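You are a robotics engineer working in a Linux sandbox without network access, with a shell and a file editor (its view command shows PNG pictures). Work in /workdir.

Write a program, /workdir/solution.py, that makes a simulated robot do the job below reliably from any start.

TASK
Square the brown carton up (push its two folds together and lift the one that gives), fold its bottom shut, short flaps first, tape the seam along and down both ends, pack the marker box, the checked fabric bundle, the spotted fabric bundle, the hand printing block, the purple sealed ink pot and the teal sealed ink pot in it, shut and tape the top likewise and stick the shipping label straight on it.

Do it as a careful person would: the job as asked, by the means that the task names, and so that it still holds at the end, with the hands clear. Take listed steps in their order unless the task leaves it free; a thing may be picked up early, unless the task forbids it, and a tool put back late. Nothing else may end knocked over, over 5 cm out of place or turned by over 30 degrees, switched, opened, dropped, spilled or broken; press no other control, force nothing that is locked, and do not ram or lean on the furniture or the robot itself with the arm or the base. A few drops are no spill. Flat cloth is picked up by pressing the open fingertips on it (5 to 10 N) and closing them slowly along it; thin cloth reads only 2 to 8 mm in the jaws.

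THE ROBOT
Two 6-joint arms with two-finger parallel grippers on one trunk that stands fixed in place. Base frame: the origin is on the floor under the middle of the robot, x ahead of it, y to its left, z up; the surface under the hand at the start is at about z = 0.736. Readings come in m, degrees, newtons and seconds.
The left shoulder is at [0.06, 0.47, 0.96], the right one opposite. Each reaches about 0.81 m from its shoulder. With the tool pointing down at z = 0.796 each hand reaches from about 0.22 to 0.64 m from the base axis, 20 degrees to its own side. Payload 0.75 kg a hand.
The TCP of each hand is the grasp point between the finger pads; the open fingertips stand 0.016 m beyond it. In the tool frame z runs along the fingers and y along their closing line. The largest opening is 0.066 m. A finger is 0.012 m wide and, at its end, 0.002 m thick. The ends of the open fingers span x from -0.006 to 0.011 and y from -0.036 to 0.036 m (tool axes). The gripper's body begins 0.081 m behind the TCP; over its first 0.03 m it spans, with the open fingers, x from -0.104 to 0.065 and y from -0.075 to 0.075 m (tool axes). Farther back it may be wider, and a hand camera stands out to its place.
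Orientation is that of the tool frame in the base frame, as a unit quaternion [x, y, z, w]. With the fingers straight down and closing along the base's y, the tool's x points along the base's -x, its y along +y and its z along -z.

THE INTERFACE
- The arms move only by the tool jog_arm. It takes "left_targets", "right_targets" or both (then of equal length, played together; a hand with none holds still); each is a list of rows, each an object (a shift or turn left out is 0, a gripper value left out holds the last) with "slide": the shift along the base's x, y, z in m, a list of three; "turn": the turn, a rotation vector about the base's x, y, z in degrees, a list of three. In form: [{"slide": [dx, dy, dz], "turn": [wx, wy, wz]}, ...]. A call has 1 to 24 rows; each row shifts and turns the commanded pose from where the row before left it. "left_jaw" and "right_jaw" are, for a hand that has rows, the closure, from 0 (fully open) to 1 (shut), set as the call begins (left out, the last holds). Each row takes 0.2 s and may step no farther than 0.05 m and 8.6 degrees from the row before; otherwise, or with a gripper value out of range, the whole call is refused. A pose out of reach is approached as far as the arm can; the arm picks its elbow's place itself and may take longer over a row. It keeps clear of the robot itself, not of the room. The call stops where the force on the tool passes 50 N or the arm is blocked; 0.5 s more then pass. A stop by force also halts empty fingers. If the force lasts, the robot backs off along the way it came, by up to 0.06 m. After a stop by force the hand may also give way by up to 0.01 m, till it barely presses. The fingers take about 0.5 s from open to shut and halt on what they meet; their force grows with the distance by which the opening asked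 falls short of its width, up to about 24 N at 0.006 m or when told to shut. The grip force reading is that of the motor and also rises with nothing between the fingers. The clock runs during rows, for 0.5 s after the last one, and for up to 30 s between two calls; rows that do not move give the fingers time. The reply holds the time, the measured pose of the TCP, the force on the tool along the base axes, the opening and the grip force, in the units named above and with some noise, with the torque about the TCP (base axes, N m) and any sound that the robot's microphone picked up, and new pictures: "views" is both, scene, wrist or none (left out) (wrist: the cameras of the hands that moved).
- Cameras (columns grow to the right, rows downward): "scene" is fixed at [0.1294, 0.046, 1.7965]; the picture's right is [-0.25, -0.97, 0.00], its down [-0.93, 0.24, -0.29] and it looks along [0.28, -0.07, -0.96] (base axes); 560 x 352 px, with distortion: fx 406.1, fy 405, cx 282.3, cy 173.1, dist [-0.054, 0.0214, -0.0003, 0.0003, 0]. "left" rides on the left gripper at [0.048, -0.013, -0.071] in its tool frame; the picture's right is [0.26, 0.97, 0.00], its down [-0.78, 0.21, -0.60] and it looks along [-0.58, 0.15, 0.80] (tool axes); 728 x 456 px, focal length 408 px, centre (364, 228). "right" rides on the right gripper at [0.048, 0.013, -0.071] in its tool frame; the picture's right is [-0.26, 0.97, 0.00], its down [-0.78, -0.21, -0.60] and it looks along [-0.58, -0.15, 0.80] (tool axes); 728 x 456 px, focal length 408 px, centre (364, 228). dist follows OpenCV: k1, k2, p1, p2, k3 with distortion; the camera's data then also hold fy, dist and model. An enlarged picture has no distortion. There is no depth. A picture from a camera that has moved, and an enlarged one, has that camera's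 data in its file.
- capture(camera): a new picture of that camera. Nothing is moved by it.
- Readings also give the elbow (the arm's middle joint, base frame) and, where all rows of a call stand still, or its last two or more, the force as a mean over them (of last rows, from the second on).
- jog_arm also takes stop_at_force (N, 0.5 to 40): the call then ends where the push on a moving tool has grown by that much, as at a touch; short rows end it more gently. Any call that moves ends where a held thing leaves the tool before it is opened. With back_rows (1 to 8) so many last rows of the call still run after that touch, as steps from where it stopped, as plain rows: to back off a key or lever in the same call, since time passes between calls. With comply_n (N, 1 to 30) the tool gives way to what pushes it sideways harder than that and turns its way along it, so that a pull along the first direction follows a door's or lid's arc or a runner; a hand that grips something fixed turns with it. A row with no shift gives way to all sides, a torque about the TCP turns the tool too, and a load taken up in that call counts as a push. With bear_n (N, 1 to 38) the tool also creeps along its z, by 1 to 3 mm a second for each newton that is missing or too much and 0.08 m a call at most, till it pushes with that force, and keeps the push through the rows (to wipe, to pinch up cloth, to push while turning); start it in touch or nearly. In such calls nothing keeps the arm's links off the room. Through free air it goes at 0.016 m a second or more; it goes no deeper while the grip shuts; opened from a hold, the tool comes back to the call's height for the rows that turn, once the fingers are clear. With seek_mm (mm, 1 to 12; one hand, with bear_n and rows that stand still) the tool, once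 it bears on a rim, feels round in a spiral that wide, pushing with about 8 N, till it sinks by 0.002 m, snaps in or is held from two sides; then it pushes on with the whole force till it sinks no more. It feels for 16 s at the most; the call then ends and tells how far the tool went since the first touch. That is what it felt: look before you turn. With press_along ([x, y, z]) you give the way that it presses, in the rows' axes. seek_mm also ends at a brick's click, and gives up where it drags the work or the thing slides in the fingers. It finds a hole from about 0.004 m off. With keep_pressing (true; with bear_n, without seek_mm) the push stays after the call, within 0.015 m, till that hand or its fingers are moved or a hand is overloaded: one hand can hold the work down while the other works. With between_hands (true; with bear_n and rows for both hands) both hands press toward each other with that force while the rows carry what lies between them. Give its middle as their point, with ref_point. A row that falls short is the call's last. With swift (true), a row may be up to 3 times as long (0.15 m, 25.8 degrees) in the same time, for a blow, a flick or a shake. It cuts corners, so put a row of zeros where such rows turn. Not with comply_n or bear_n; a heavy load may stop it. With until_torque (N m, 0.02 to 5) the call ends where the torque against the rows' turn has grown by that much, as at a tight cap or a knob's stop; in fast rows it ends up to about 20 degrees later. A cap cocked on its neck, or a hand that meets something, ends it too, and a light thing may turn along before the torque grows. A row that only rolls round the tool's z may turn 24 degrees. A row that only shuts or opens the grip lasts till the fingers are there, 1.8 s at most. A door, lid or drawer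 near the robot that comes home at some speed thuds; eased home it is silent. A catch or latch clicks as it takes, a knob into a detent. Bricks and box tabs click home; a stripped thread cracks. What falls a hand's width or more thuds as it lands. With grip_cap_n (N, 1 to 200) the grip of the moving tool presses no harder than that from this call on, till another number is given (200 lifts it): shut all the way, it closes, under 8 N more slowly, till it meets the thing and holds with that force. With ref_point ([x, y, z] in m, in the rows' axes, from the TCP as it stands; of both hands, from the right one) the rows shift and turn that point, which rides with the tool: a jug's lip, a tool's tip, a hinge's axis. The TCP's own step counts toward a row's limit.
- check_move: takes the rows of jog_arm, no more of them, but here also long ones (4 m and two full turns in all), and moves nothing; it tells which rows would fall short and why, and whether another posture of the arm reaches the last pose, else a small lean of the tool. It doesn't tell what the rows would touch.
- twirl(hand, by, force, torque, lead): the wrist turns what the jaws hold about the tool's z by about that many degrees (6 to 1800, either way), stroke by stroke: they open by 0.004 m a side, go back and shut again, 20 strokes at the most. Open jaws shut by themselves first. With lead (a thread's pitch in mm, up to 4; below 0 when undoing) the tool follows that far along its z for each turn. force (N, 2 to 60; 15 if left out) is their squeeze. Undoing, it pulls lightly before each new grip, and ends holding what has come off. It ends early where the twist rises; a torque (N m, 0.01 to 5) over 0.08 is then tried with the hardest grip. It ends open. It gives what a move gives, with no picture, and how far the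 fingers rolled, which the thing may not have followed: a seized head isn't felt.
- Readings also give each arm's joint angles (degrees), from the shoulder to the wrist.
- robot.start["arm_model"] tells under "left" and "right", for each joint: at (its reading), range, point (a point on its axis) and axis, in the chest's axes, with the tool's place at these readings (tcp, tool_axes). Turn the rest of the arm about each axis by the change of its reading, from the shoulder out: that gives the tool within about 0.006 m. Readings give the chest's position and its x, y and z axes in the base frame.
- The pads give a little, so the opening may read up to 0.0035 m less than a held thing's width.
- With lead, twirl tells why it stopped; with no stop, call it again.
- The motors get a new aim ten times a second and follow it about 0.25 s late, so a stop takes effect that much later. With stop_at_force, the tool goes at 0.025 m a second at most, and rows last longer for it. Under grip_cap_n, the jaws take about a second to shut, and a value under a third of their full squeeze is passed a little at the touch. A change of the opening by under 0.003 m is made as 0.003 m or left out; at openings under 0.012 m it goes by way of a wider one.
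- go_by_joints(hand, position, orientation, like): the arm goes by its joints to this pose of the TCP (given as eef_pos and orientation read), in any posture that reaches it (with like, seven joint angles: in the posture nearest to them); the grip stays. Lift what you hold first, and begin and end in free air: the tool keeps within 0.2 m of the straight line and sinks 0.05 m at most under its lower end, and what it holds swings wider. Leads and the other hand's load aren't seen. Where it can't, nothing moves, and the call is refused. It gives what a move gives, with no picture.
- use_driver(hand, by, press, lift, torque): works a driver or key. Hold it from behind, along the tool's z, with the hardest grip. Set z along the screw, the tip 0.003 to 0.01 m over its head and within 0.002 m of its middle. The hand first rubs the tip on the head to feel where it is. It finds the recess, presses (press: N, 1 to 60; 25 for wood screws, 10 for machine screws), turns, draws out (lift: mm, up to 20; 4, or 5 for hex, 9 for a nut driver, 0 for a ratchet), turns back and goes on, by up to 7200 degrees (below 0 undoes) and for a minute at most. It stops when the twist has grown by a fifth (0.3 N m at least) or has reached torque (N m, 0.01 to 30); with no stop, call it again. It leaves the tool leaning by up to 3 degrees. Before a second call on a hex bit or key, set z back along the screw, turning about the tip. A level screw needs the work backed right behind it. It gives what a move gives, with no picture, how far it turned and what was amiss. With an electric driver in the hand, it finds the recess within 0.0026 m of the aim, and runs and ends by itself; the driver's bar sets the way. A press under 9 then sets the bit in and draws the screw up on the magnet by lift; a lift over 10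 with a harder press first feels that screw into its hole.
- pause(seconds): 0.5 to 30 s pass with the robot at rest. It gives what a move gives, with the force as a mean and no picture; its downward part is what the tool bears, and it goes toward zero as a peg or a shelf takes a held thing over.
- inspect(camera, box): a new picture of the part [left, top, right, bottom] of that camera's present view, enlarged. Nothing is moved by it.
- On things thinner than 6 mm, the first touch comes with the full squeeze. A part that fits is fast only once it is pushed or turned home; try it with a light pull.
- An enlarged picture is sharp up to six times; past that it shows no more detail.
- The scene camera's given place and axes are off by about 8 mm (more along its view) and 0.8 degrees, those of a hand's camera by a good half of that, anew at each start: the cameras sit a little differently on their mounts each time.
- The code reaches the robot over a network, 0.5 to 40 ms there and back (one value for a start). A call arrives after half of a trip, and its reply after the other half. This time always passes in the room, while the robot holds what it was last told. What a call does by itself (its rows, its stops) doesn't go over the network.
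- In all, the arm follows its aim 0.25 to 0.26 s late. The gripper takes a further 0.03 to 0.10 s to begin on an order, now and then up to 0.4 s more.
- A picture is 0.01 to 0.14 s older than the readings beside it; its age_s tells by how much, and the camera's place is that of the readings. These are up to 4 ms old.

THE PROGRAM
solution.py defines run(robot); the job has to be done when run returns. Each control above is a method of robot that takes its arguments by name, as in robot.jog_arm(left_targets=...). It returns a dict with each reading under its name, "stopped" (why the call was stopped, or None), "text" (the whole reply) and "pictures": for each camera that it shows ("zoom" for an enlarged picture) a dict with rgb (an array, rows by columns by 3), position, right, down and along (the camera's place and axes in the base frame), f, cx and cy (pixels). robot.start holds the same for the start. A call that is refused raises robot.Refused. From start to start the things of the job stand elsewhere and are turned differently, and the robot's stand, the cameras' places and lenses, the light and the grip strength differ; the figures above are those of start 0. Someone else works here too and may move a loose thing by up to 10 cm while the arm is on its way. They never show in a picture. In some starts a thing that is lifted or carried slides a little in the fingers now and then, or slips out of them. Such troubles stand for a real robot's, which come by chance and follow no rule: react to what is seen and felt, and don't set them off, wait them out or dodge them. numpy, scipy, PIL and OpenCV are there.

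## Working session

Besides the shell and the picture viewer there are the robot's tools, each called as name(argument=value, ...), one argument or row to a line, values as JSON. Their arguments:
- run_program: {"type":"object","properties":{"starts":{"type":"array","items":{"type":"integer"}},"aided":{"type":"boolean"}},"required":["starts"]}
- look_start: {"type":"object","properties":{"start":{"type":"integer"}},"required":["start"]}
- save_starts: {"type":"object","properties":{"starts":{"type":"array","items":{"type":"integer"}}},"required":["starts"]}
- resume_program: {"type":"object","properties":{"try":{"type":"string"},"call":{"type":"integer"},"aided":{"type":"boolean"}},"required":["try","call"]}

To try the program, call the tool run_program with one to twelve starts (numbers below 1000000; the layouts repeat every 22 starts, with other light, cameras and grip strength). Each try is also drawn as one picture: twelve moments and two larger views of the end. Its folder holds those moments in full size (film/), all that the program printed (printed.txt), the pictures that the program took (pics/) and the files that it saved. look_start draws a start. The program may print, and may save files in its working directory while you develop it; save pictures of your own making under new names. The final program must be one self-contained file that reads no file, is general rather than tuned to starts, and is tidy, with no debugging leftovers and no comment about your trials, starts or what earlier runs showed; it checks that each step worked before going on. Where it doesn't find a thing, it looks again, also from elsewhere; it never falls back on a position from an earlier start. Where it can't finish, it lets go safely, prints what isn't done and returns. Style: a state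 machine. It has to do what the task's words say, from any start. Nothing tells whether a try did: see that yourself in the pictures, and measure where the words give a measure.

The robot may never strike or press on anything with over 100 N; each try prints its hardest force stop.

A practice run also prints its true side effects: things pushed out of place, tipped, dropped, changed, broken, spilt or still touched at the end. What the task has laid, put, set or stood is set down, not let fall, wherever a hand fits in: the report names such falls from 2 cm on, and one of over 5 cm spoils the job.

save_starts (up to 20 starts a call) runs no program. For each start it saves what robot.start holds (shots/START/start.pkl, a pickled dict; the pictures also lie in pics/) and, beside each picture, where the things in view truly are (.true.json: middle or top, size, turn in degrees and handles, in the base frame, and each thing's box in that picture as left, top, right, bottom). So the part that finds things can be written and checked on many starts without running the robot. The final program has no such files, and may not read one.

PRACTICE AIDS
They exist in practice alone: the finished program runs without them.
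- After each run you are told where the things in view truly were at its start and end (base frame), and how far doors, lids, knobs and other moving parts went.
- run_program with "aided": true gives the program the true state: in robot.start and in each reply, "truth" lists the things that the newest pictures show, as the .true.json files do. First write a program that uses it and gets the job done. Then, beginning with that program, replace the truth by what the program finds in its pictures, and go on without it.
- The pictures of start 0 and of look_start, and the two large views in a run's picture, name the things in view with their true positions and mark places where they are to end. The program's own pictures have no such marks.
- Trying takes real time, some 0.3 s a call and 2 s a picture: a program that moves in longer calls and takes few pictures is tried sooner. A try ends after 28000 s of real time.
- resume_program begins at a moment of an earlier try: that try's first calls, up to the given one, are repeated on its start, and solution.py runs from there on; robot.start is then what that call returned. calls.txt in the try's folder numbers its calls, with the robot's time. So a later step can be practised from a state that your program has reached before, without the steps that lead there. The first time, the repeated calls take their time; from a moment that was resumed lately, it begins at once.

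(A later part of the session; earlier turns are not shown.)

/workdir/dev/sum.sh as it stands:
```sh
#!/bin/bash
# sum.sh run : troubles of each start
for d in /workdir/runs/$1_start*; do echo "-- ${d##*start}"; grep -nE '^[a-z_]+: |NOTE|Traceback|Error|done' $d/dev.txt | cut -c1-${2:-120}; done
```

run_program(
  starts=[41,42,43,44,45,46,47,48,49,50,51,52],
  aided=true,
)

```text
start 41: the program ran to its end; ended at 960 s after 670 calls; force stops 8, the hardest at 50 N; side effects: kit carton back top is still touched; kit carton front top is still touched; kit gun is still touched; picture: runs/136_start41/film.png
truly, at the start (base frame, m): brown carton middle [0.453, 0.072, 0.745], turned -89.0 degrees; marker box middle [0.623, 0.3, 0.753], turned -93.0 degrees; brown carton inside top [0.408, 0.071, 0.832], turned -89.0 degrees; checked fabric bundle middle [0.367, 0.36, 0.759], turned -84.0 degrees; spotted fabric bundle middle [0.512, 0.363, 0.759], turned -84.0 degrees; hand printing block middle [0.524, 0.263, 0.765], turned -81.0 degrees; sealed ink pot middle [0.344, 0.26, 0.764], turned -69.0 degrees; sealed ink pot middle [0.434, 0.262, 0.764], turned -69.0 degrees; shipping label middle [0.459, -0.468, 0.818], turned -89.0 degrees; brown carton back bottom flap middle [0.362, -0.1, 0.755], turned to 0.0 degrees (shut 90.0, open 0.0); brown carton front bottom flap middle [0.359, 0.07, 0.745], turned to 0.0 degrees (shut 90.0, open 0.0); brown carton back wall middle [0.456, -0.098, 0.755], turned to 178.0 degrees (shut 90.0, open 0.0); brown carton left bottom flap middle [0.362, 0.105, 0.752], turned to 0.0 degrees (shut 90.0, open 0.0); brown carton left wall middle [0.452, 0.107, 0.752], turned to 2.0 degrees (shut 90.0, open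 0.0); brown carton back top flap middle [0.55, -0.096, 0.755], turned to 0.0 degrees (shut 90.0, open 0.0); brown carton front top flap middle [0.547, 0.074, 0.745], turned to 0.0 degrees (shut 90.0, open 0.0)
truly, at the end (base frame, m): brown carton middle [0.469, 0.039, 0.795], turned -39.0 degrees; sealed ink pot middle [0.469, -0.029, 0.791], turned -56.0 degrees; shipping label middle [0.459, -0.468, 0.818], turned -89.0 degrees; brown carton left top flap middle [0.352, 0.022, 0.842], turned to 89.7 degrees (shut 90.0, open 0.0); red tape gun middle [0.594, -0.14, 0.772], turned 52.0 degrees; brown carton front top flap middle [0.441, 0.006, 0.847], turned to 89.5 degrees (shut 90.0, open 0.0); brown carton back top flap middle [0.385, -0.061, 0.846], turned to 89.7 degrees (shut 90.0, open 0.0); brown carton left wall middle [0.319, 0.049, 0.795], turned to 90.2 degrees (shut 90.0, open 0.0); brown carton right wall middle [0.508, -0.105, 0.795], turned to 90.2 degrees (shut 90.0, open 0.0); brown carton back wall middle [0.358, -0.095, 0.795], turned to 89.8 degrees (shut 90.0, open 0.0); brown carton right top flap middle [0.474, -0.078, 0.842], turned to 89.7 degrees (shut 90.0, open 0.0); brown carton front bottom flap middle [0.441, 0.006, 0.745], turned to 90.0 degrees (shut 90.0, open 0.0); brown carton right bottom flap middle [0.474, -0.078, 0.749], turned to 89.7 degrees (shut 90.0, open 0.0); label feeder middle [0.485, -0.467, 0.781], turned -89.0 degrees; leaflet middle [0.823, 0.04, 0.876], turned -88.0 degrees; zigzag fabric bolt middle [0.705, -0.553, 0.768], turned -177.0 degrees
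truly, parts that move: brown carton back bottom flap turns from 90 (shut) to 0 (open) degrees: 0 at the start, -10.1 to 90.3 on the way, 90 at the end; brown carton front bottom flap turns from 90 (shut) to 0 (open) degrees: 0 at the start, -1.4 to 90.3 on the way, 90 at the end; brown carton back wall turns from 90 (shut) to 0 (open) degrees: 178 at the start, 45 to 178 on the way, 89.8 at the end; brown carton left bottom flap turns from 90 (shut) to 0 (open) degrees: 0 at the start, -0.1 to 91.6 on the way, 89.7 at the end; brown carton left wall turns from 90 (shut) to 0 (open) degrees: 2 at the start, 2 to 135 on the way, 90.2 at the end; brown carton back top flap turns from 90 (shut) to 0 (open) degrees: 0 at the start, -1.2 to 90.3 on the way, 89.7 at the end; brown carton front top flap turns from 90 (shut) to 0 (open) degrees: 0 at the start, -13.3 to 90.3 on the way, 89.5 at the end; brown carton right bottom flap turns from 90 (shut) to 0 (open) degrees: -0 at the start, -1.3 to 90 on the way, 89.7 at the end

start 42: the program ran to its end; ended at 1198 s after 807 calls; force stops 0; side effects: none; picture: runs/136_start42/film.png
truly, at the start (base frame, m): brown carton middle [0.464, 0.014, 0.743], turned -95.0 degrees; marker box middle [0.657, 0.224, 0.751], turned -99.0 degrees; brown carton inside top [0.42, 0.017, 0.83], turned -95.0 degrees; checked fabric bundle middle [0.408, 0.309, 0.757], turned -90.0 degrees; spotted fabric bundle middle [0.552, 0.298, 0.757], turned -90.0 degrees; hand printing block middle [0.554, 0.197, 0.763], turned -87.0 degrees; sealed ink pot middle [0.375, 0.211, 0.762], turned -75.0 degrees; sealed ink pot middle [0.465, 0.204, 0.762], turned -75.0 degrees; shipping label middle [0.416, -0.524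, 0.817], turned -95.0 degrees; brown carton back bottom flap middle [0.357, -0.148, 0.753], turned to 0.0 degrees (shut 90.0, open 0.0); brown carton front bottom flap middle [0.371, 0.021, 0.743], turned to 0.0 degrees (shut 90.0, open 0.0); brown carton back wall middle [0.451, -0.156, 0.753], turned to 178.0 degrees (shut 90.0, open 0.0); brown carton left bottom flap middle [0.378, 0.056, 0.75], turned to 0.0 degrees (shut 90.0, open 0.0); brown carton left wall middle [0.467, 0.049, 0.75], turned to 2.0 degrees (shut 90.0, open 0.0); brown carton back top flap middle [0.544, -0.163, 0.753], turned to 0.0 degrees (shut 90.0, open 0.0); brown carton front top flap middle [0.558, 0.006, 0.743], turned to 0.0 degrees (shut 90.0, open 0.0)
truly, at the end (base frame, m): brown carton middle [0.468, 0.04, 0.794], turned -37.0 degrees; shipping label middle [0.398, -0.073, 0.846], turned -127.0 degrees; label feeder middle [0.442, -0.526, 0.779], turned -95.0 degrees
truly, parts that move: brown carton back bottom flap turns from 90 (shut) to 0 (open) degrees: 0 at the start, -9.8 to 90.3 on the way, 90 at the end; brown carton front bottom flap turns from 90 (shut) to 0 (open) degrees: 0 at the start, -1.1 to 90.3 on the way, 90 at the end; brown carton back wall turns from 90 (shut) to 0 (open) degrees: 178 at the start, 45 to 178 on the way, 90.9 at the end; brown carton left bottom flap turns from 90 (shut) to 0 (open) degrees: 0 at the start, 0 to 93 on the way, 89.7 at the end; brown carton left wall turns from 90 (shut) to 0 (open) degrees: 2 at the start, 2 to 135 on the way, 89.1 at the end; brown carton back top flap turns from 90 (shut) to 0 (open) degrees: 0 at the start, -1.4 to 90.3 on the way, 90.2 at the end; brown carton front top flap turns from 90 (shut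) to 0 (open) degrees: 0 at the start, -14.1 to 90.3 on the way, 90.2 at the end; brown carton right wall turns from 90 (shut) to 0 (open) degrees: 2 at the start, 2 to 135 on the way, 89.1 at the end

start 43: the program ran to its end; ended at 1179 s after 789 calls; force stops 0; side effects: none; picture: runs/136_start43/film.png
truly, at the start (base frame, m): brown carton middle [0.445, 0.079, 0.737], turned -88.0 degrees; marker box middle [0.613, 0.309, 0.745], turned -92.0 degrees; brown carton inside top [0.4, 0.078, 0.824], turned -88.0 degrees; checked fabric bundle middle [0.356, 0.367, 0.751], turned -83.0 degrees; spotted fabric bundle middle [0.501, 0.371, 0.751], turned -83.0 degrees; hand printing block middle [0.514, 0.271, 0.757], turned -80.0 degrees; sealed ink pot middle [0.334, 0.266, 0.756], turned -68.0 degrees; sealed ink pot middle [0.424, 0.269, 0.756], turned -68.0 degrees; shipping label middle [0.455, -0.461, 0.81], turned -88.0 degrees; brown carton back bottom flap middle [0.356, -0.093, 0.747], turned to 0.0 degrees (shut 90.0, open 0.0); brown carton back wall middle [0.449, -0.091, 0.747], turned to 178.0 degrees (shut 90.0, open 0.0); brown carton front bottom flap middle [0.351, 0.077, 0.737], turned to 0.0 degrees (shut 90.0, open 0.0); brown carton left bottom flap middle [0.354, 0.112, 0.744], turned to 0.0 degrees (shut 90.0, open 0.0); brown carton back top flap middle [0.543, -0.088, 0.747], turned to 0.0 degrees (shut 90.0, open 0.0); brown carton left wall middle [0.444, 0.114, 0.744], turned to 2.0 degrees (shut 90.0, open 0.0); brown carton front top flap middle [0.538, 0.082, 0.737], turned to 0.0 degrees (shut 90.0, open 0.0)
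truly, at the end (base frame, m): brown carton middle [0.459, 0.04, 0.788], turned -35.0 degrees; shipping label middle [0.386, -0.069, 0.84], turned -124.0 degrees; label feeder middle [0.481, -0.46, 0.773], turned -88.0 degrees
truly, parts that move: brown carton back bottom flap turns from 90 (shut) to 0 (open) degrees: 0 at the start, -10.2 to 90.3 on the way, 90 at the end; brown carton back wall turns from 90 (shut) to 0 (open) degrees: 178 at the start, 45 to 178 on the way, 91.1 at the end; brown carton front bottom flap turns from 90 (shut) to 0 (open) degrees: 0 at the start, -0.6 to 90.3 on the way, 90 at the end; brown carton left bottom flap turns from 90 (shut) to 0 (open) degrees: 0 at the start, 0 to 95.7 on the way, 89.7 at the end; brown carton back top flap turns from 90 (shut) to 0 (open) degrees: 0 at the start, -0.7 to 90.3 on the way, 90.2 at the end; brown carton left wall turns from 90 (shut) to 0 (open) degrees: 2 at the start, 2 to 135 on the way, 88.9 at the end; brown carton front top flap turns from 90 (shut) to 0 (open) degrees: 0 at the start, -12.5 to 90.3 on the way, 90.2 at the end; brown carton left top flap turns from 90 (shut) to 0 (open) degrees: 0 at the start, -1.3 to 95.2 on the way, 90 at the end

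start 44: the program ran to its end; ended at 1165 s after 787 calls; force stops 0; side effects: none; picture: runs/136_start44/film.png
truly, at the start (base frame, m): brown carton middle [0.433, 0.046, 0.738], turned -90.0 degrees; marker box middle [0.609, 0.271, 0.746], turned -94.0 degrees; brown carton inside top [0.388, 0.047, 0.824], turned -90.0 degrees; checked fabric bundle middle [0.354, 0.337, 0.752], turned -85.0 degrees; spotted fabric bundle middle [0.499, 0.336, 0.752], turned -85.0 degrees; hand printing block middle [0.509, 0.236, 0.757], turned -82.0 degrees; sealed ink pot middle [0.329, 0.237, 0.756], turned -70.0 degrees; sealed ink pot middle [0.419, 0.237, 0.756], turned -70.0 degrees; shipping label middle [0.425, -0.494, 0.811], turned -90.0 degrees; brown carton back bottom flap middle [0.338, -0.123, 0.747], turned to 0.0 degrees (shut 90.0, open 0.0); brown carton front bottom flap middle [0.339, 0.047, 0.738], turned to 0.0 degrees (shut 90.0, open 0.0); brown carton back wall middle [0.432, -0.123, 0.747], turned to 178.0 degrees (shut 90.0, open 0.0); brown carton left bottom flap middle [0.343, 0.082, 0.744], turned to 0.0 degrees (shut 90.0, open 0.0); brown carton left wall middle [0.433, 0.082, 0.744], turned to 2.0 degrees (shut 90.0, open 0.0); brown carton back top flap middle [0.526, -0.124, 0.747], turned to 0.0 degrees (shut 90.0, open 0.0); brown carton left top flap middle [0.523, 0.081, 0.744], turned to 0.0 degrees (shut 90.0, open 0.0)
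truly, at the end (base frame, m): brown carton middle [0.452, 0.048, 0.788], turned -39.0 degrees; shipping label middle [0.38, -0.065, 0.841], turned -129.0 degrees; label feeder middle [0.451, -0.494, 0.773], turned -90.0 degrees
truly, parts that move: brown carton back bottom flap turns from 90 (shut) to 0 (open) degrees: 0 at the start, -9 to 90.3 on the way, 90 at the end; brown carton front bottom flap turns from 90 (shut) to 0 (open) degrees: 0 at the start, -1.7 to 90.3 on the way, 90 at the end; brown carton back wall turns from 90 (shut) to 0 (open) degrees: 178 at the start, 45 to 178 on the way, 91.2 at the end; brown carton left bottom flap turns from 90 (shut) to 0 (open) degrees: 0 at the start, 0 to 92.9 on the way, 89.7 at the end; brown carton left wall turns from 90 (shut) to 0 (open) degrees: 2 at the start, 2 to 135 on the way, 88.8 at the end; brown carton back top flap turns from 90 (shut) to 0 (open) degrees: 0 at the start, -0.5 to 90.3 on the way, 90.2 at the end; brown carton left top flap turns from 90 (shut) to 0 (open) degrees: 0 at the start, -1.1 to 91.2 on the way, 89.9 at the end; brown carton front top flap turns from 90 (shut) to 0 (open) degrees: 0 at the start, -17.1 to 90.3 on the way, 90.1 at the end

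start 45: the program ran to its end; ended at 1195 s after 805 calls; force stops 0; side effects: none; picture: runs/136_start45/film.png
truly, at the start (base frame, m): brown carton middle [0.454, 0.067, 0.736], turned -85.0 degrees; marker box middle [0.611, 0.305, 0.744], turned -89.0 degrees; brown carton inside top [0.41, 0.064, 0.822], turned -85.0 degrees; checked fabric bundle middle [0.352, 0.35, 0.75], turned -80.0 degrees; spotted fabric bundle middle [0.496, 0.361, 0.75], turned -80.0 degrees; hand printing block middle [0.514, 0.262, 0.755], turned -77.0 degrees; sealed ink pot middle [0.335, 0.248, 0.754], turned -65.0 degrees; sealed ink pot middle [0.425, 0.255, 0.754], turned -65.0 degrees; shipping label middle [0.492, -0.472, 0.809], turned -85.0 degrees; brown carton back bottom flap middle [0.374, -0.11, 0.745], turned to 0.0 degrees (shut 90.0, open 0.0); brown carton front bottom flap middle [0.361, 0.06, 0.736], turned to 0.0 degrees (shut 90.0, open 0.0); brown carton left bottom flap middle [0.362, 0.095, 0.743], turned to 0.0 degrees (shut 90.0, open 0.0); brown carton back wall middle [0.468, -0.102, 0.745], turned to 178.0 degrees (shut 90.0, open 0.0); brown carton left wall middle [0.452, 0.102, 0.743], turned to 2.0 degrees (shut 90.0, open 0.0); brown carton back top flap middle [0.561, -0.095, 0.745], turned to 0.0 degrees (shut 90.0, open 0.0); tissue paper pack middle [0.536, 0.56, 0.749], turned -83.0 degrees
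truly, at the end (base frame, m): brown carton middle [0.465, 0.031, 0.786], turned -38.0 degrees; shipping label middle [0.39, -0.078, 0.84], turned -126.0 degrees; label feeder middle [0.518, -0.47, 0.771], turned -85.0 degrees
truly, parts that move: brown carton back bottom flap turns from 90 (shut) to 0 (open) degrees: 0 at the start, -9.9 to 90.3 on the way, 90 at the end; brown carton front bottom flap turns from 90 (shut) to 0 (open) degrees: 0 at the start, 0 to 90.3 on the way, 90 at the end; brown carton left bottom flap turns from 90 (shut) to 0 (open) degrees: 0 at the start, 0 to 94.8 on the way, 89.7 at the end; brown carton back wall turns from 90 (shut) to 0 (open) degrees: 178 at the start, 45 to 178 on the way, 90.4 at the end; brown carton left wall turns from 90 (shut) to 0 (open) degrees: 2 at the start, 2 to 135 on the way, 89.6 at the end; brown carton back top flap turns from 90 (shut) to 0 (open) degrees: 0 at the start, -1 to 90.3 on the way, 90.2 at the end; brown carton front top flap turns from 90 (shut) to 0 (open) degrees: 0 at the start, -7.6 to 90.3 on the way, 90.2 at the end; brown carton left top flap turns from 90 (shut) to 0 (open) degrees: 0 at the start, -1.2 to 91.3 on the way, 89.9 at the end

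start 46: the program ran to its end; ended at 1169 s after 773 calls; force stops 0; side effects: none; picture: runs/136_start46/film.png
truly, at the start (base frame, m): brown carton middle [0.464, 0.062, 0.736], turned -87.0 degrees; marker box middle [0.626, 0.296, 0.744], turned -91.0 degrees; brown carton inside top [0.419, 0.059, 0.823], turned -87.0 degrees; checked fabric bundle middle [0.368, 0.347, 0.75], turned -82.0 degrees; spotted fabric bundle middle [0.513, 0.355, 0.75], turned -82.0 degrees; hand printing block middle [0.528, 0.256, 0.756], turned -79.0 degrees; sealed ink pot middle [0.349, 0.246, 0.755], turned -67.0 degrees; sealed ink pot middle [0.438, 0.251, 0.755], turned -67.0 degrees; shipping label middle [0.488, -0.478, 0.809], turned -87.0 degrees; brown carton back bottom flap middle [0.379, -0.113, 0.746], turned to 0.0 degrees (shut 90.0, open 0.0); brown carton front bottom flap middle [0.37, 0.057, 0.736], turned to 0.0 degrees (shut 90.0, open 0.0); brown carton left bottom flap middle [0.372, 0.092, 0.743], turned to 0.0 degrees (shut 90.0, open 0.0); brown carton back wall middle [0.473, -0.108, 0.746], turned to 178.0 degrees (shut 90.0, open 0.0); brown carton left wall middle [0.462, 0.097, 0.743], turned to 2.0 degrees (shut 90.0, open 0.0); brown carton back top flap middle [0.567, -0.103, 0.746], turned to 0.0 degrees (shut 90.0, open 0.0); brown carton front top flap middle [0.557, 0.067, 0.736], turned to 0.0 degrees (shut 90.0, open 0.0)
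truly, at the end (base frame, m): brown carton middle [0.456, 0.041, 0.787], turned -39.0 degrees; shipping label middle [0.382, -0.067, 0.839], turned -127.0 degrees; label feeder middle [0.514, -0.476, 0.772], turned -87.0 degrees
truly, parts that move: brown carton back bottom flap turns from 90 (shut) to 0 (open) degrees: 0 at the start, -11.3 to 90.3 on the way, 90 at the end; brown carton front bottom flap turns from 90 (shut) to 0 (open) degrees: 0 at the start, -0.9 to 90.3 on the way, 90 at the end; brown carton left bottom flap turns from 90 (shut) to 0 (open) degrees: 0 at the start, 0 to 92 on the way, 89.7 at the end; brown carton back wall turns from 90 (shut) to 0 (open) degrees: 178 at the start, 45 to 178 on the way, 90.9 at the end; brown carton left wall turns from 90 (shut) to 0 (open) degrees: 2 at the start, 2 to 135 on the way, 89.1 at the end; brown carton back top flap turns from 90 (shut) to 0 (open) degrees: 0 at the start, -0.8 to 90.3 on the way, 90.2 at the end; brown carton front top flap turns from 90 (shut) to 0 (open) degrees: 0 at the start, -12.4 to 90.3 on the way, 90.2 at the end; brown carton right bottom flap turns from 90 (shut) to 0 (open) degrees: -0 at the start, -0.8 to 90 on the way, 89.7 at the end

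start 47: the program ran to its end; ended at 1213 s after 828 calls; force stops 0; side effects: none; picture: runs/136_start47/film.png
truly, at the start (base frame, m): brown carton middle [0.456, 0.062, 0.742], turned -102.0 degrees; marker box middle [0.657, 0.293, 0.751], turned -104.0 degrees; brown carton inside top [0.412, 0.071, 0.829], turned -102.0 degrees; checked fabric bundle middle [0.325, 0.412, 0.757], turned -70.0 degrees; spotted fabric bundle middle [0.51, 0.44, 0.757], turned -100.0 degrees; hand printing block middle [0.497, 0.31, 0.762], turned -96.0 degrees; sealed ink pot middle [0.335, 0.31, 0.761], turned -51.0 degrees; sealed ink pot middle [0.427, 0.311, 0.761], turned -79.0 degrees; shipping label middle [0.462, -0.485, 0.816], turned -81.0 degrees; brown carton back bottom flap middle [0.33, -0.085, 0.752], turned to 0.0 degrees (shut 90.0, open 0.0); brown carton back wall middle [0.421, -0.104, 0.752], turned to 178.0 degrees (shut 90.0, open 0.0); brown carton front bottom flap middle [0.364, 0.081, 0.742], turned to 0.0 degrees (shut 90.0, open 0.0); brown carton left bottom flap middle [0.375, 0.115, 0.749], turned to 0.0 degrees (shut 90.0, open 0.0); brown carton left wall middle [0.463, 0.097, 0.749], turned to 2.0 degrees (shut 90.0, open 0.0); brown carton back top flap middle [0.513, -0.123, 0.752], turned to 0.0 degrees (shut 90.0, open 0.0); brown carton front top flap middle [0.548, 0.043, 0.742], turned to 0.0 degrees (shut 90.0, open 0.0)
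truly, at the end (base frame, m): brown carton middle [0.463, 0.033, 0.793], turned -37.0 degrees; shipping label middle [0.39, -0.078, 0.846], turned -127.0 degrees; label feeder middle [0.488, -0.481, 0.778], turned -81.0 degrees
truly, parts that move: brown carton back bottom flap turns from 90 (shut) to 0 (open) degrees: 0 at the start, -8.6 to 90.3 on the way, 90 at the end; brown carton back wall turns from 90 (shut) to 0 (open) degrees: 178 at the start, 45 to 178 on the way, 90.4 at the end; brown carton front bottom flap turns from 90 (shut) to 0 (open) degrees: 0 at the start, -1.9 to 90.3 on the way, 90 at the end; brown carton left bottom flap turns from 90 (shut) to 0 (open) degrees: 0 at the start, 0 to 94.6 on the way, 89.7 at the end; brown carton left wall turns from 90 (shut) to 0 (open) degrees: 2 at the start, 2 to 135 on the way, 89.6 at the end; brown carton back top flap turns from 90 (shut) to 0 (open) degrees: 0 at the start, -1.6 to 90.3 on the way, 90.2 at the end; brown carton front top flap turns from 90 (shut) to 0 (open) degrees: 0 at the start, -7.6 to 90.3 on the way, 90.2 at the end; brown carton right top flap turns from 90 (shut) to 0 (open) degrees: -0 at the start, -0 to 90 on the way, 89.9 at the end

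start 48: the program ran to its end; ended at 1160 s after 789 calls; force stops 0; side effects: none; picture: runs/136_start48/film.png
truly, at the start (base frame, m): brown carton middle [0.362, 0.085, 0.733], turned -79.0 degrees; marker box middle [0.574, 0.275, 0.741], turned -74.0 degrees; brown carton inside top [0.318, 0.076, 0.82], turned -79.0 degrees; checked fabric bundle middle [0.327, 0.35, 0.747], turned -76.0 degrees; spotted fabric bundle middle [0.5, 0.4, 0.747], turned -63.0 degrees; hand printing block middle [0.457, 0.276, 0.753], turned -64.0 degrees; sealed ink pot middle [0.289, 0.257, 0.752], turned -59.0 degrees; sealed ink pot middle [0.382, 0.287, 0.752], turned -81.0 degrees; shipping label middle [0.523, -0.508, 0.807], turned -67.0 degrees; brown carton back wall middle [0.396, -0.082, 0.743], turned to 178.0 degrees (shut 90.0, open 0.0); brown carton back bottom flap middle [0.304, -0.1, 0.743], turned to 0.0 degrees (shut 90.0, open 0.0); brown carton front bottom flap middle [0.27, 0.066, 0.733], turned to 0.0 degrees (shut 90.0, open 0.0); brown carton left wall middle [0.355, 0.119, 0.74], turned to 2.0 degrees (shut 90.0, open 0.0); brown carton left bottom flap middle [0.267, 0.101, 0.74], turned to 0.0 degrees (shut 90.0, open 0.0); brown carton back top flap middle [0.488, -0.063, 0.743], turned to 0.0 degrees (shut 90.0, open 0.0); brown carton front top flap middle [0.454, 0.103, 0.733], turned to 0.0 degrees (shut 90.0, open 0.0)
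truly, at the end (base frame, m): brown carton middle [0.462, 0.028, 0.784], turned -38.0 degrees; shipping label middle [0.417, -0.107, 0.836], turned -128.0 degrees; tissue paper pack middle [0.501, 0.567, 0.746], turned -82.0 degrees
truly, parts that move: brown carton back wall turns from 90 (shut) to 0 (open) degrees: 178 at the start, 45 to 178 on the way, 90.4 at the end; brown carton back bottom flap turns from 90 (shut) to 0 (open) degrees: 0 at the start, -8.4 to 90.3 on the way, 90 at the end; brown carton front bottom flap turns from 90 (shut) to 0 (open) degrees: 0 at the start, -2.5 to 90.3 on the way, 90 at the end; brown carton left wall turns from 90 (shut) to 0 (open) degrees: 2 at the start, 2 to 135 on the way, 89.6 at the end; brown carton left bottom flap turns from 90 (shut) to 0 (open) degrees: 0 at the start, 0 to 95.5 on the way, 89.7 at the end; brown carton back top flap turns from 90 (shut) to 0 (open) degrees: 0 at the start, -2.1 to 90.3 on the way, 90.2 at the end; brown carton front top flap turns from 90 (shut) to 0 (open) degrees: 0 at the start, -10.4 to 90.3 on the way, 90.2 at the end; brown carton left top flap turns from 90 (shut) to 0 (open) degrees: 0 at the start, -1.2 to 93.8 on the way, 89.9 at the end

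start 49: the program ran to its end; ended at 1228 s after 824 calls; force stops 0; side effects: none; picture: runs/136_start49/film.png
truly, at the start (base frame, m): brown carton middle [0.456, 0.044, 0.735], turned -91.0 degrees; marker box middle [0.636, 0.265, 0.743], turned -95.0 degrees; brown carton inside top [0.412, 0.045, 0.821], turned -91.0 degrees; checked fabric bundle middle [0.383, 0.335, 0.749], turned -86.0 degrees; spotted fabric bundle middle [0.528, 0.332, 0.749], turned -86.0 degrees; hand printing block middle [0.535, 0.232, 0.754], turned -83.0 degrees; sealed ink pot middle [0.355, 0.236, 0.753], turned -71.0 degrees; sealed ink pot middle [0.445, 0.234, 0.753], turned -71.0 degrees; shipping label middle [0.44, -0.496, 0.808], turned -91.0 degrees; brown carton left bottom flap middle [0.367, 0.081, 0.742], turned to 0.0 degrees (shut 90.0, open 0.0); brown carton left wall middle [0.457, 0.079, 0.742], turned to 2.0 degrees (shut 90.0, open 0.0); brown carton front bottom flap middle [0.363, 0.046, 0.735], turned to 0.0 degrees (shut 90.0, open 0.0); brown carton back bottom flap middle [0.359, -0.124, 0.744], turned to 0.0 degrees (shut 90.0, open 0.0); brown carton left top flap middle [0.547, 0.077, 0.742], turned to 0.0 degrees (shut 90.0, open 0.0); brown carton front top flap middle [0.55, 0.042, 0.735], turned to 0.0 degrees (shut 90.0, open 0.0); brown carton back wall middle [0.453, -0.126, 0.744], turned to 178.0 degrees (shut 90.0, open 0.0)
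truly, at the end (base frame, m): brown carton middle [0.461, 0.033, 0.785], turned -37.0 degrees; shipping label middle [0.396, -0.083, 0.838], turned -127.0 degrees; label feeder middle [0.466, -0.497, 0.77], turned -91.0 degrees
truly, parts that move: brown carton left bottom flap turns from 90 (shut) to 0 (open) degrees: 0 at the start, 0 to 90.3 on the way, 89.7 at the end; brown carton left wall turns from 90 (shut) to 0 (open) degrees: 2 at the start, 2 to 135 on the way, 90.2 at the end; brown carton front bottom flap turns from 90 (shut) to 0 (open) degrees: 0 at the start, -1.5 to 90.3 on the way, 90 at the end; brown carton back bottom flap turns from 90 (shut) to 0 (open) degrees: 0 at the start, -9.6 to 90.3 on the way, 90 at the end; brown carton left top flap turns from 90 (shut) to 0 (open) degrees: 0 at the start, -1.2 to 91.1 on the way, 89.9 at the end; brown carton front top flap turns from 90 (shut) to 0 (open) degrees: 0 at the start, -9.4 to 90.3 on the way, 90.2 at the end; brown carton back wall turns from 90 (shut) to 0 (open) degrees: 178 at the start, 45 to 178 on the way, 89.8 at the end; brown carton back top flap turns from 90 (shut) to 0 (open) degrees: 0 at the start, -1.2 to 90.3 on the way, 90.2 at the end

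start 50: the program ran to its end; ended at 1222 s after 819 calls; force stops 0; side effects: none; picture: runs/136_start50/film.png
truly, at the start (base frame, m): brown carton middle [0.458, 0.027, 0.739], turned -95.0 degrees; marker box middle [0.652, 0.235, 0.747], turned -99.0 degrees; brown carton inside top [0.413, 0.031, 0.825], turned -95.0 degrees; checked fabric bundle middle [0.404, 0.323, 0.753], turned -90.0 degrees; spotted fabric bundle middle [0.549, 0.31, 0.753], turned -90.0 degrees; hand printing block middle [0.55, 0.21, 0.758], turned -87.0 degrees; sealed ink pot middle [0.37, 0.226, 0.757], turned -75.0 degrees; sealed ink pot middle [0.46, 0.218, 0.757], turned -75.0 degrees; shipping label middle [0.404, -0.51, 0.812], turned -95.0 degrees; brown carton left bottom flap middle [0.371, 0.07, 0.745], turned to 0.0 degrees (shut 90.0, open 0.0); brown carton back bottom flap middle [0.349, -0.134, 0.748], turned to 0.0 degrees (shut 90.0, open 0.0); brown carton left wall middle [0.461, 0.062, 0.745], turned to 2.0 degrees (shut 90.0, open 0.0); brown carton front bottom flap middle [0.364, 0.035, 0.739], turned to 0.0 degrees (shut 90.0, open 0.0); brown carton back wall middle [0.443, -0.142, 0.748], turned to 178.0 degrees (shut 90.0, open 0.0); brown carton left top flap middle [0.55, 0.054, 0.745], turned to 0.0 degrees (shut 90.0, open 0.0); brown carton front top flap middle [0.551, 0.019, 0.739], turned to 0.0 degrees (shut 90.0, open 0.0)
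truly, at the end (base frame, m): brown carton middle [0.463, 0.034, 0.789], turned -39.0 degrees; shipping label middle [0.393, -0.076, 0.842], turned -127.0 degrees; label feeder middle [0.43, -0.513, 0.774], turned -95.0 degrees; red tape gun middle [0.458, -0.361, 0.766], turned -3.0 degrees
truly, parts that move: brown carton left bottom flap turns from 90 (shut) to 0 (open) degrees: 0 at the start, 0 to 94.7 on the way, 89.7 at the end; brown carton back bottom flap turns from 90 (shut) to 0 (open) degrees: 0 at the start, -9.6 to 90.3 on the way, 90 at the end; brown carton left wall turns from 90 (shut) to 0 (open) degrees: 2 at the start, 2 to 135 on the way, 89.6 at the end; brown carton front bottom flap turns from 90 (shut) to 0 (open) degrees: 0 at the start, -1.9 to 90.3 on the way, 90 at the end; brown carton back wall turns from 90 (shut) to 0 (open) degrees: 178 at the start, 45 to 178 on the way, 90.4 at the end; brown carton left top flap turns from 90 (shut) to 0 (open) degrees: 0 at the start, -1.2 to 94.5 on the way, 89.9 at the end; brown carton front top flap turns from 90 (shut) to 0 (open) degrees: 0 at the start, -15.8 to 90.3 on the way, 90.2 at the end; brown carton back top flap turns from 90 (shut) to 0 (open) degrees: 0 at the start, -1.3 to 90.3 on the way, 90.2 at the end

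start 51: the program ran to its end; ended at 1311 s after 891 calls; force stops 0; side effects: none; picture: runs/136_start51/film.png
truly, at the start (base frame, m): brown carton middle [0.445, 0.024, 0.74], turned -93.0 degrees; marker box middle [0.631, 0.24, 0.748], turned -97.0 degrees; brown carton inside top [0.4, 0.026, 0.826], turned -93.0 degrees; checked fabric bundle middle [0.379, 0.318, 0.754], turned -88.0 degrees; spotted fabric bundle middle [0.524, 0.31, 0.754], turned -88.0 degrees; hand printing block middle [0.529, 0.21, 0.759], turned -85.0 degrees; sealed ink pot middle [0.349, 0.219, 0.758], turned -73.0 degrees; sealed ink pot middle [0.439, 0.215, 0.758], turned -73.0 degrees; shipping label middle [0.413, -0.515, 0.813], turned -93.0 degrees; brown carton back bottom flap middle [0.342, -0.141, 0.75], turned to 0.0 degrees (shut 90.0, open 0.0); brown carton back wall middle [0.436, -0.146, 0.75], turned to 178.0 degrees (shut 90.0, open 0.0); brown carton front bottom flap middle [0.351, 0.029, 0.74], turned to 0.0 degrees (shut 90.0, open 0.0); brown carton left bottom flap middle [0.357, 0.064, 0.747], turned to 0.0 degrees (shut 90.0, open 0.0); brown carton left wall middle [0.446, 0.059, 0.747], turned to 2.0 degrees (shut 90.0, open 0.0); brown carton back top flap middle [0.53, -0.15, 0.75], turned to 0.0 degrees (shut 90.0, open 0.0); brown carton left top flap middle [0.536, 0.055, 0.747], turned to 0.0 degrees (shut 90.0, open 0.0)
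truly, at the end (base frame, m): brown carton middle [0.43, 0.072, 0.79], turned -47.0 degrees; shipping label middle [0.348, -0.033, 0.843], turned -136.0 degrees; label feeder middle [0.439, -0.516, 0.775], turned -93.0 degrees; red tape gun middle [0.453, -0.363, 0.767], turned 1.0 degrees
truly, parts that move: brown carton back bottom flap turns from 90 (shut) to 0 (open) degrees: 0 at the start, -10.3 to 90.3 on the way, 90 at the end; brown carton back wall turns from 90 (shut) to 0 (open) degrees: 178 at the start, 45 to 178 on the way, 91.5 at the end; brown carton front bottom flap turns from 90 (shut) to 0 (open) degrees: 0 at the start, -2.2 to 90.3 on the way, 90 at the end; brown carton left bottom flap turns from 90 (shut) to 0 (open) degrees: 0 at the start, 0 to 92.5 on the way, 89.7 at the end; brown carton left wall turns from 90 (shut) to 0 (open) degrees: 2 at the start, 2 to 135 on the way, 88.5 at the end; brown carton back top flap turns from 90 (shut) to 0 (open) degrees: 0 at the start, -1.2 to 90.3 on the way, 90.1 at the end; brown carton left top flap turns from 90 (shut) to 0 (open) degrees: 0 at the start, -1.3 to 91.6 on the way, 89.8 at the end; brown carton front top flap turns from 90 (shut) to 0 (open) degrees: 0 at the start, -15.9 to 90.3 on the way, 90.1 at the end

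start 52: the program ran to its end; ended at 617 s after 425 calls; force stops 0; side effects: none; picture: runs/136_start52/film.png
truly, at the start (base frame, m): brown carton middle [0.433, 0.107, 0.745], turned -84.0 degrees; marker box middle [0.584, 0.348, 0.753], turned -88.0 degrees; brown carton inside top [0.389, 0.102, 0.832], turned -84.0 degrees; checked fabric bundle middle [0.324, 0.387, 0.759], turned -79.0 degrees; spotted fabric bundle middle [0.468, 0.402, 0.759], turned -79.0 degrees; hand printing block middle [0.488, 0.303, 0.765], turned -76.0 degrees; sealed ink pot middle [0.309, 0.285, 0.764], turned -64.0 degrees; sealed ink pot middle [0.399, 0.294, 0.764], turned -64.0 degrees; shipping label middle [0.483, -0.431, 0.818], turned -84.0 degrees; brown carton back bottom flap middle [0.357, -0.072, 0.755], turned to 0.0 degrees (shut 90.0, open 0.0); brown carton back wall middle [0.45, -0.062, 0.755], turned to 178.0 degrees (shut 90.0, open 0.0); brown carton front bottom flap middle [0.34, 0.097, 0.745], turned to 0.0 degrees (shut 90.0, open 0.0); brown carton left bottom flap middle [0.34, 0.133, 0.752], turned to 0.0 degrees (shut 90.0, open 0.0); brown carton left wall middle [0.429, 0.142, 0.752], turned to 2.0 degrees (shut 90.0, open 0.0); brown carton back top flap middle [0.544, -0.053, 0.755], turned to 0.0 degrees (shut 90.0, open 0.0); brown carton front top flap middle [0.526, 0.116, 0.745], turned to 0.0 degrees (shut 90.0, open 0.0)
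truly, at the end (base frame, m): brown carton middle [0.357, -0.108, 0.88], turned -40.0 degrees; marker box middle [0.584, 0.348, 0.753], turned -88.0 degrees; brown carton inside top [0.412, -0.041, 0.924], turned -40.0 degrees; checked fabric bundle middle [0.324, 0.387, 0.759], turned -79.0 degrees; spotted fabric bundle middle [0.468, 0.402, 0.759], turned -79.0 degrees; hand printing block middle [0.488, 0.303, 0.765], turned -76.0 degrees; sealed ink pot middle [0.309, 0.285, 0.764], turned -64.0 degrees; sealed ink pot middle [0.399, 0.294, 0.764], turned -64.0 degrees; shipping label middle [0.483, -0.431, 0.818], turned -84.0 degrees; label feeder middle [0.509, -0.428, 0.781], turned -84.0 degrees; tissue paper pack middle [0.503, 0.601, 0.758], turned -82.0 degrees
truly, parts that move: brown carton back bottom flap turns from 90 (shut) to 0 (open) degrees: 0 at the start, -11.6 to 90.3 on the way, 90.3 at the end; brown carton back wall turns from 90 (shut) to 0 (open) degrees: 178 at the start, 45 to 178 on the way, 90.2 at the end; brown carton front bottom flap turns from 90 (shut) to 0 (open) degrees: 0 at the start, -1 to 90.3 on the way, 90.3 at the end; brown carton left bottom flap turns from 90 (shut) to 0 (open) degrees: 0 at the start, 0 to 93.2 on the way, 90 at the end; brown carton left wall turns from 90 (shut) to 0 (open) degrees: 2 at the start, 2 to 135 on the way, 89.8 at the end; brown carton back top flap turns from 90 (shut) to 0 (open) degrees: 0 at the start, -0.8 to 2.2 on the way, 2.2 at the end; brown carton front top flap turns from 90 (shut) to 0 (open) degrees: 0 at the start, 0 to 4.7 on the way, 0.5 at the end; brown carton left top flap turns from 90 (shut) to 0 (open) degrees: 0 at the start, -1.2 to 0.2 on the way, -1.2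 at the end
```

```bash
cd /workdir && dev/sum.sh 136 140
```

```text
-- 41
44:286 NOTE heard: thud
45:put_gun_back: stopped in row 4 (right hand): the held thing left the tool; the commanded pose is now the measured one
79:take_good: the checked fabric bundle has been moved
145:take_gun: stopped in row 6 (right hand): the force on the tool passed its limit at 50 N (the readings are from after the stop); the comm
148:review_flaps: stopped in row 4 (right hand): the force on the tool passed its limit at 50 N (the readings are from after the stop); the 
151:review_flaps: stopped in row 4 (right hand): the force on the tool passed its limit at 50 N (the readings are from after the stop); the 
154:review_flaps: stopped in row 3 (right hand): the force on the tool passed its limit at 50 N (the readings are from after the stop); the 
157:review_flaps: stopped in row 3 (right hand): the force on the tool passed its limit at 50 N (the readings are from after the stop); the 
160:give_up: stopped in row 3 (right hand): the force on the tool passed its limit at 50 N (the readings are from after the stop); the comma
163:give_up: stopped in row 3 (right hand): the force on the tool passed its limit at 50 N (the readings are from after the stop); the comma
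166:give_up: stopped in row 4 (right hand): the force on the tool passed its limit at 50 N (the readings are from after the stop); the comma
168:Not done: fold and tape its top; stick the label on
-- 42
149:735 NOTE heard: thud
150:put_gun_back: stopped in row 7 (right hand): the held thing left the tool; the commanded pose is now the measured one
168:   806 done [ 2.  2. -1.] 0 0 [-1.  0.] op 0.01 e [-1.  1. -1.]
170:All done.
-- 43
159:   788 done [-7.  2. -4.] 2 0 [-4. -4.] op 0.0101 e [-1. -0. -0.]
161:All done.
-- 44
159:   786 done [-23.   1.  -1.] 0 0 [-2. -1.] op 0.0099 e [-1. -1.  0.]
161:All done.
-- 45
67:take_good: the marker box has been moved
167:   804 done [-4. -1.  1.] 1 0 [-1.  2.] op 0.0099 e [-1. -1.  1.]
169:All done.
-- 46
159:   772 done [-16.  -3.  -2.] 1 0 [-2. -1.] op 0.0099 e [-0. -0.  0.]
161:All done.
-- 47
164:   827 done [-3. -1.  0.] 0 0 [-1.  0.] op 0.0101 e [-0.  0. -0.]
166:All done.
-- 48
159:   788 done [ 0. -1.  0.] 0 0 [0. 1.] op 0.0099 e [-0. -0.  0.]
161:All done.
-- 49
9:square_up: the folds do not give
82:take_good: the checked fabric bundle has been moved
174:   823 done [-1.  3.  1.] 1 0 [-0.  1.] op 0.0099 e [-1. -1.  2.]
176:All done.
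-- 50
68:draw_good_near: the marker box has been moved
77:draw_good_near: the left hand cannot reach [0.7  0.3  0.76]
182:   818 done [-8.  5.  2.] 1 0 [1. 2.] op 0.0099 e [-0. -0.  1.]
184:All done.
-- 51
159:   794 done [-29.   2.  -1.] 1 0 [-1.  0.] op 0.01 e [-1.  1.  1.]
160:check_label: the label is not straight on the carton
165:   818 done [-29.   2.  -1.] 1 0 [-1. -1.] op 0.01 e [-1.  0.  1.]
166:check_label: the label is not straight on the carton
171:   842 done [-29.   2.  -1.] 0 0 [-1. -1.] op 0.01 e [-1.  0.  1.]
172:check_label: the label is not straight on the carton
177:   866 done [-29.   2.  -1.] 1 0 [-1. -1.] op 0.01 e [-1.  0.  1.]
178:check_label: the label is not straight on the carton
183:   890 done [-29.   2.  -1.] 1 0 [-1. -1.] op 0.01 e [-1.  0.  1.]
185:All done.
-- 52
46:check_tape: the tape does not cover the seam
51:check_tape: the tape does not cover the seam
60:take_gun: the tape gun is not held by its handle
69:take_gun: the tape gun has been moved
78:take_gun: the tape gun has been moved
81:Not done: fold and tape its bottom; turn it over; pack the marker box; pack the checked fabric bundle; pack the spotted fabric bundle; pa
```

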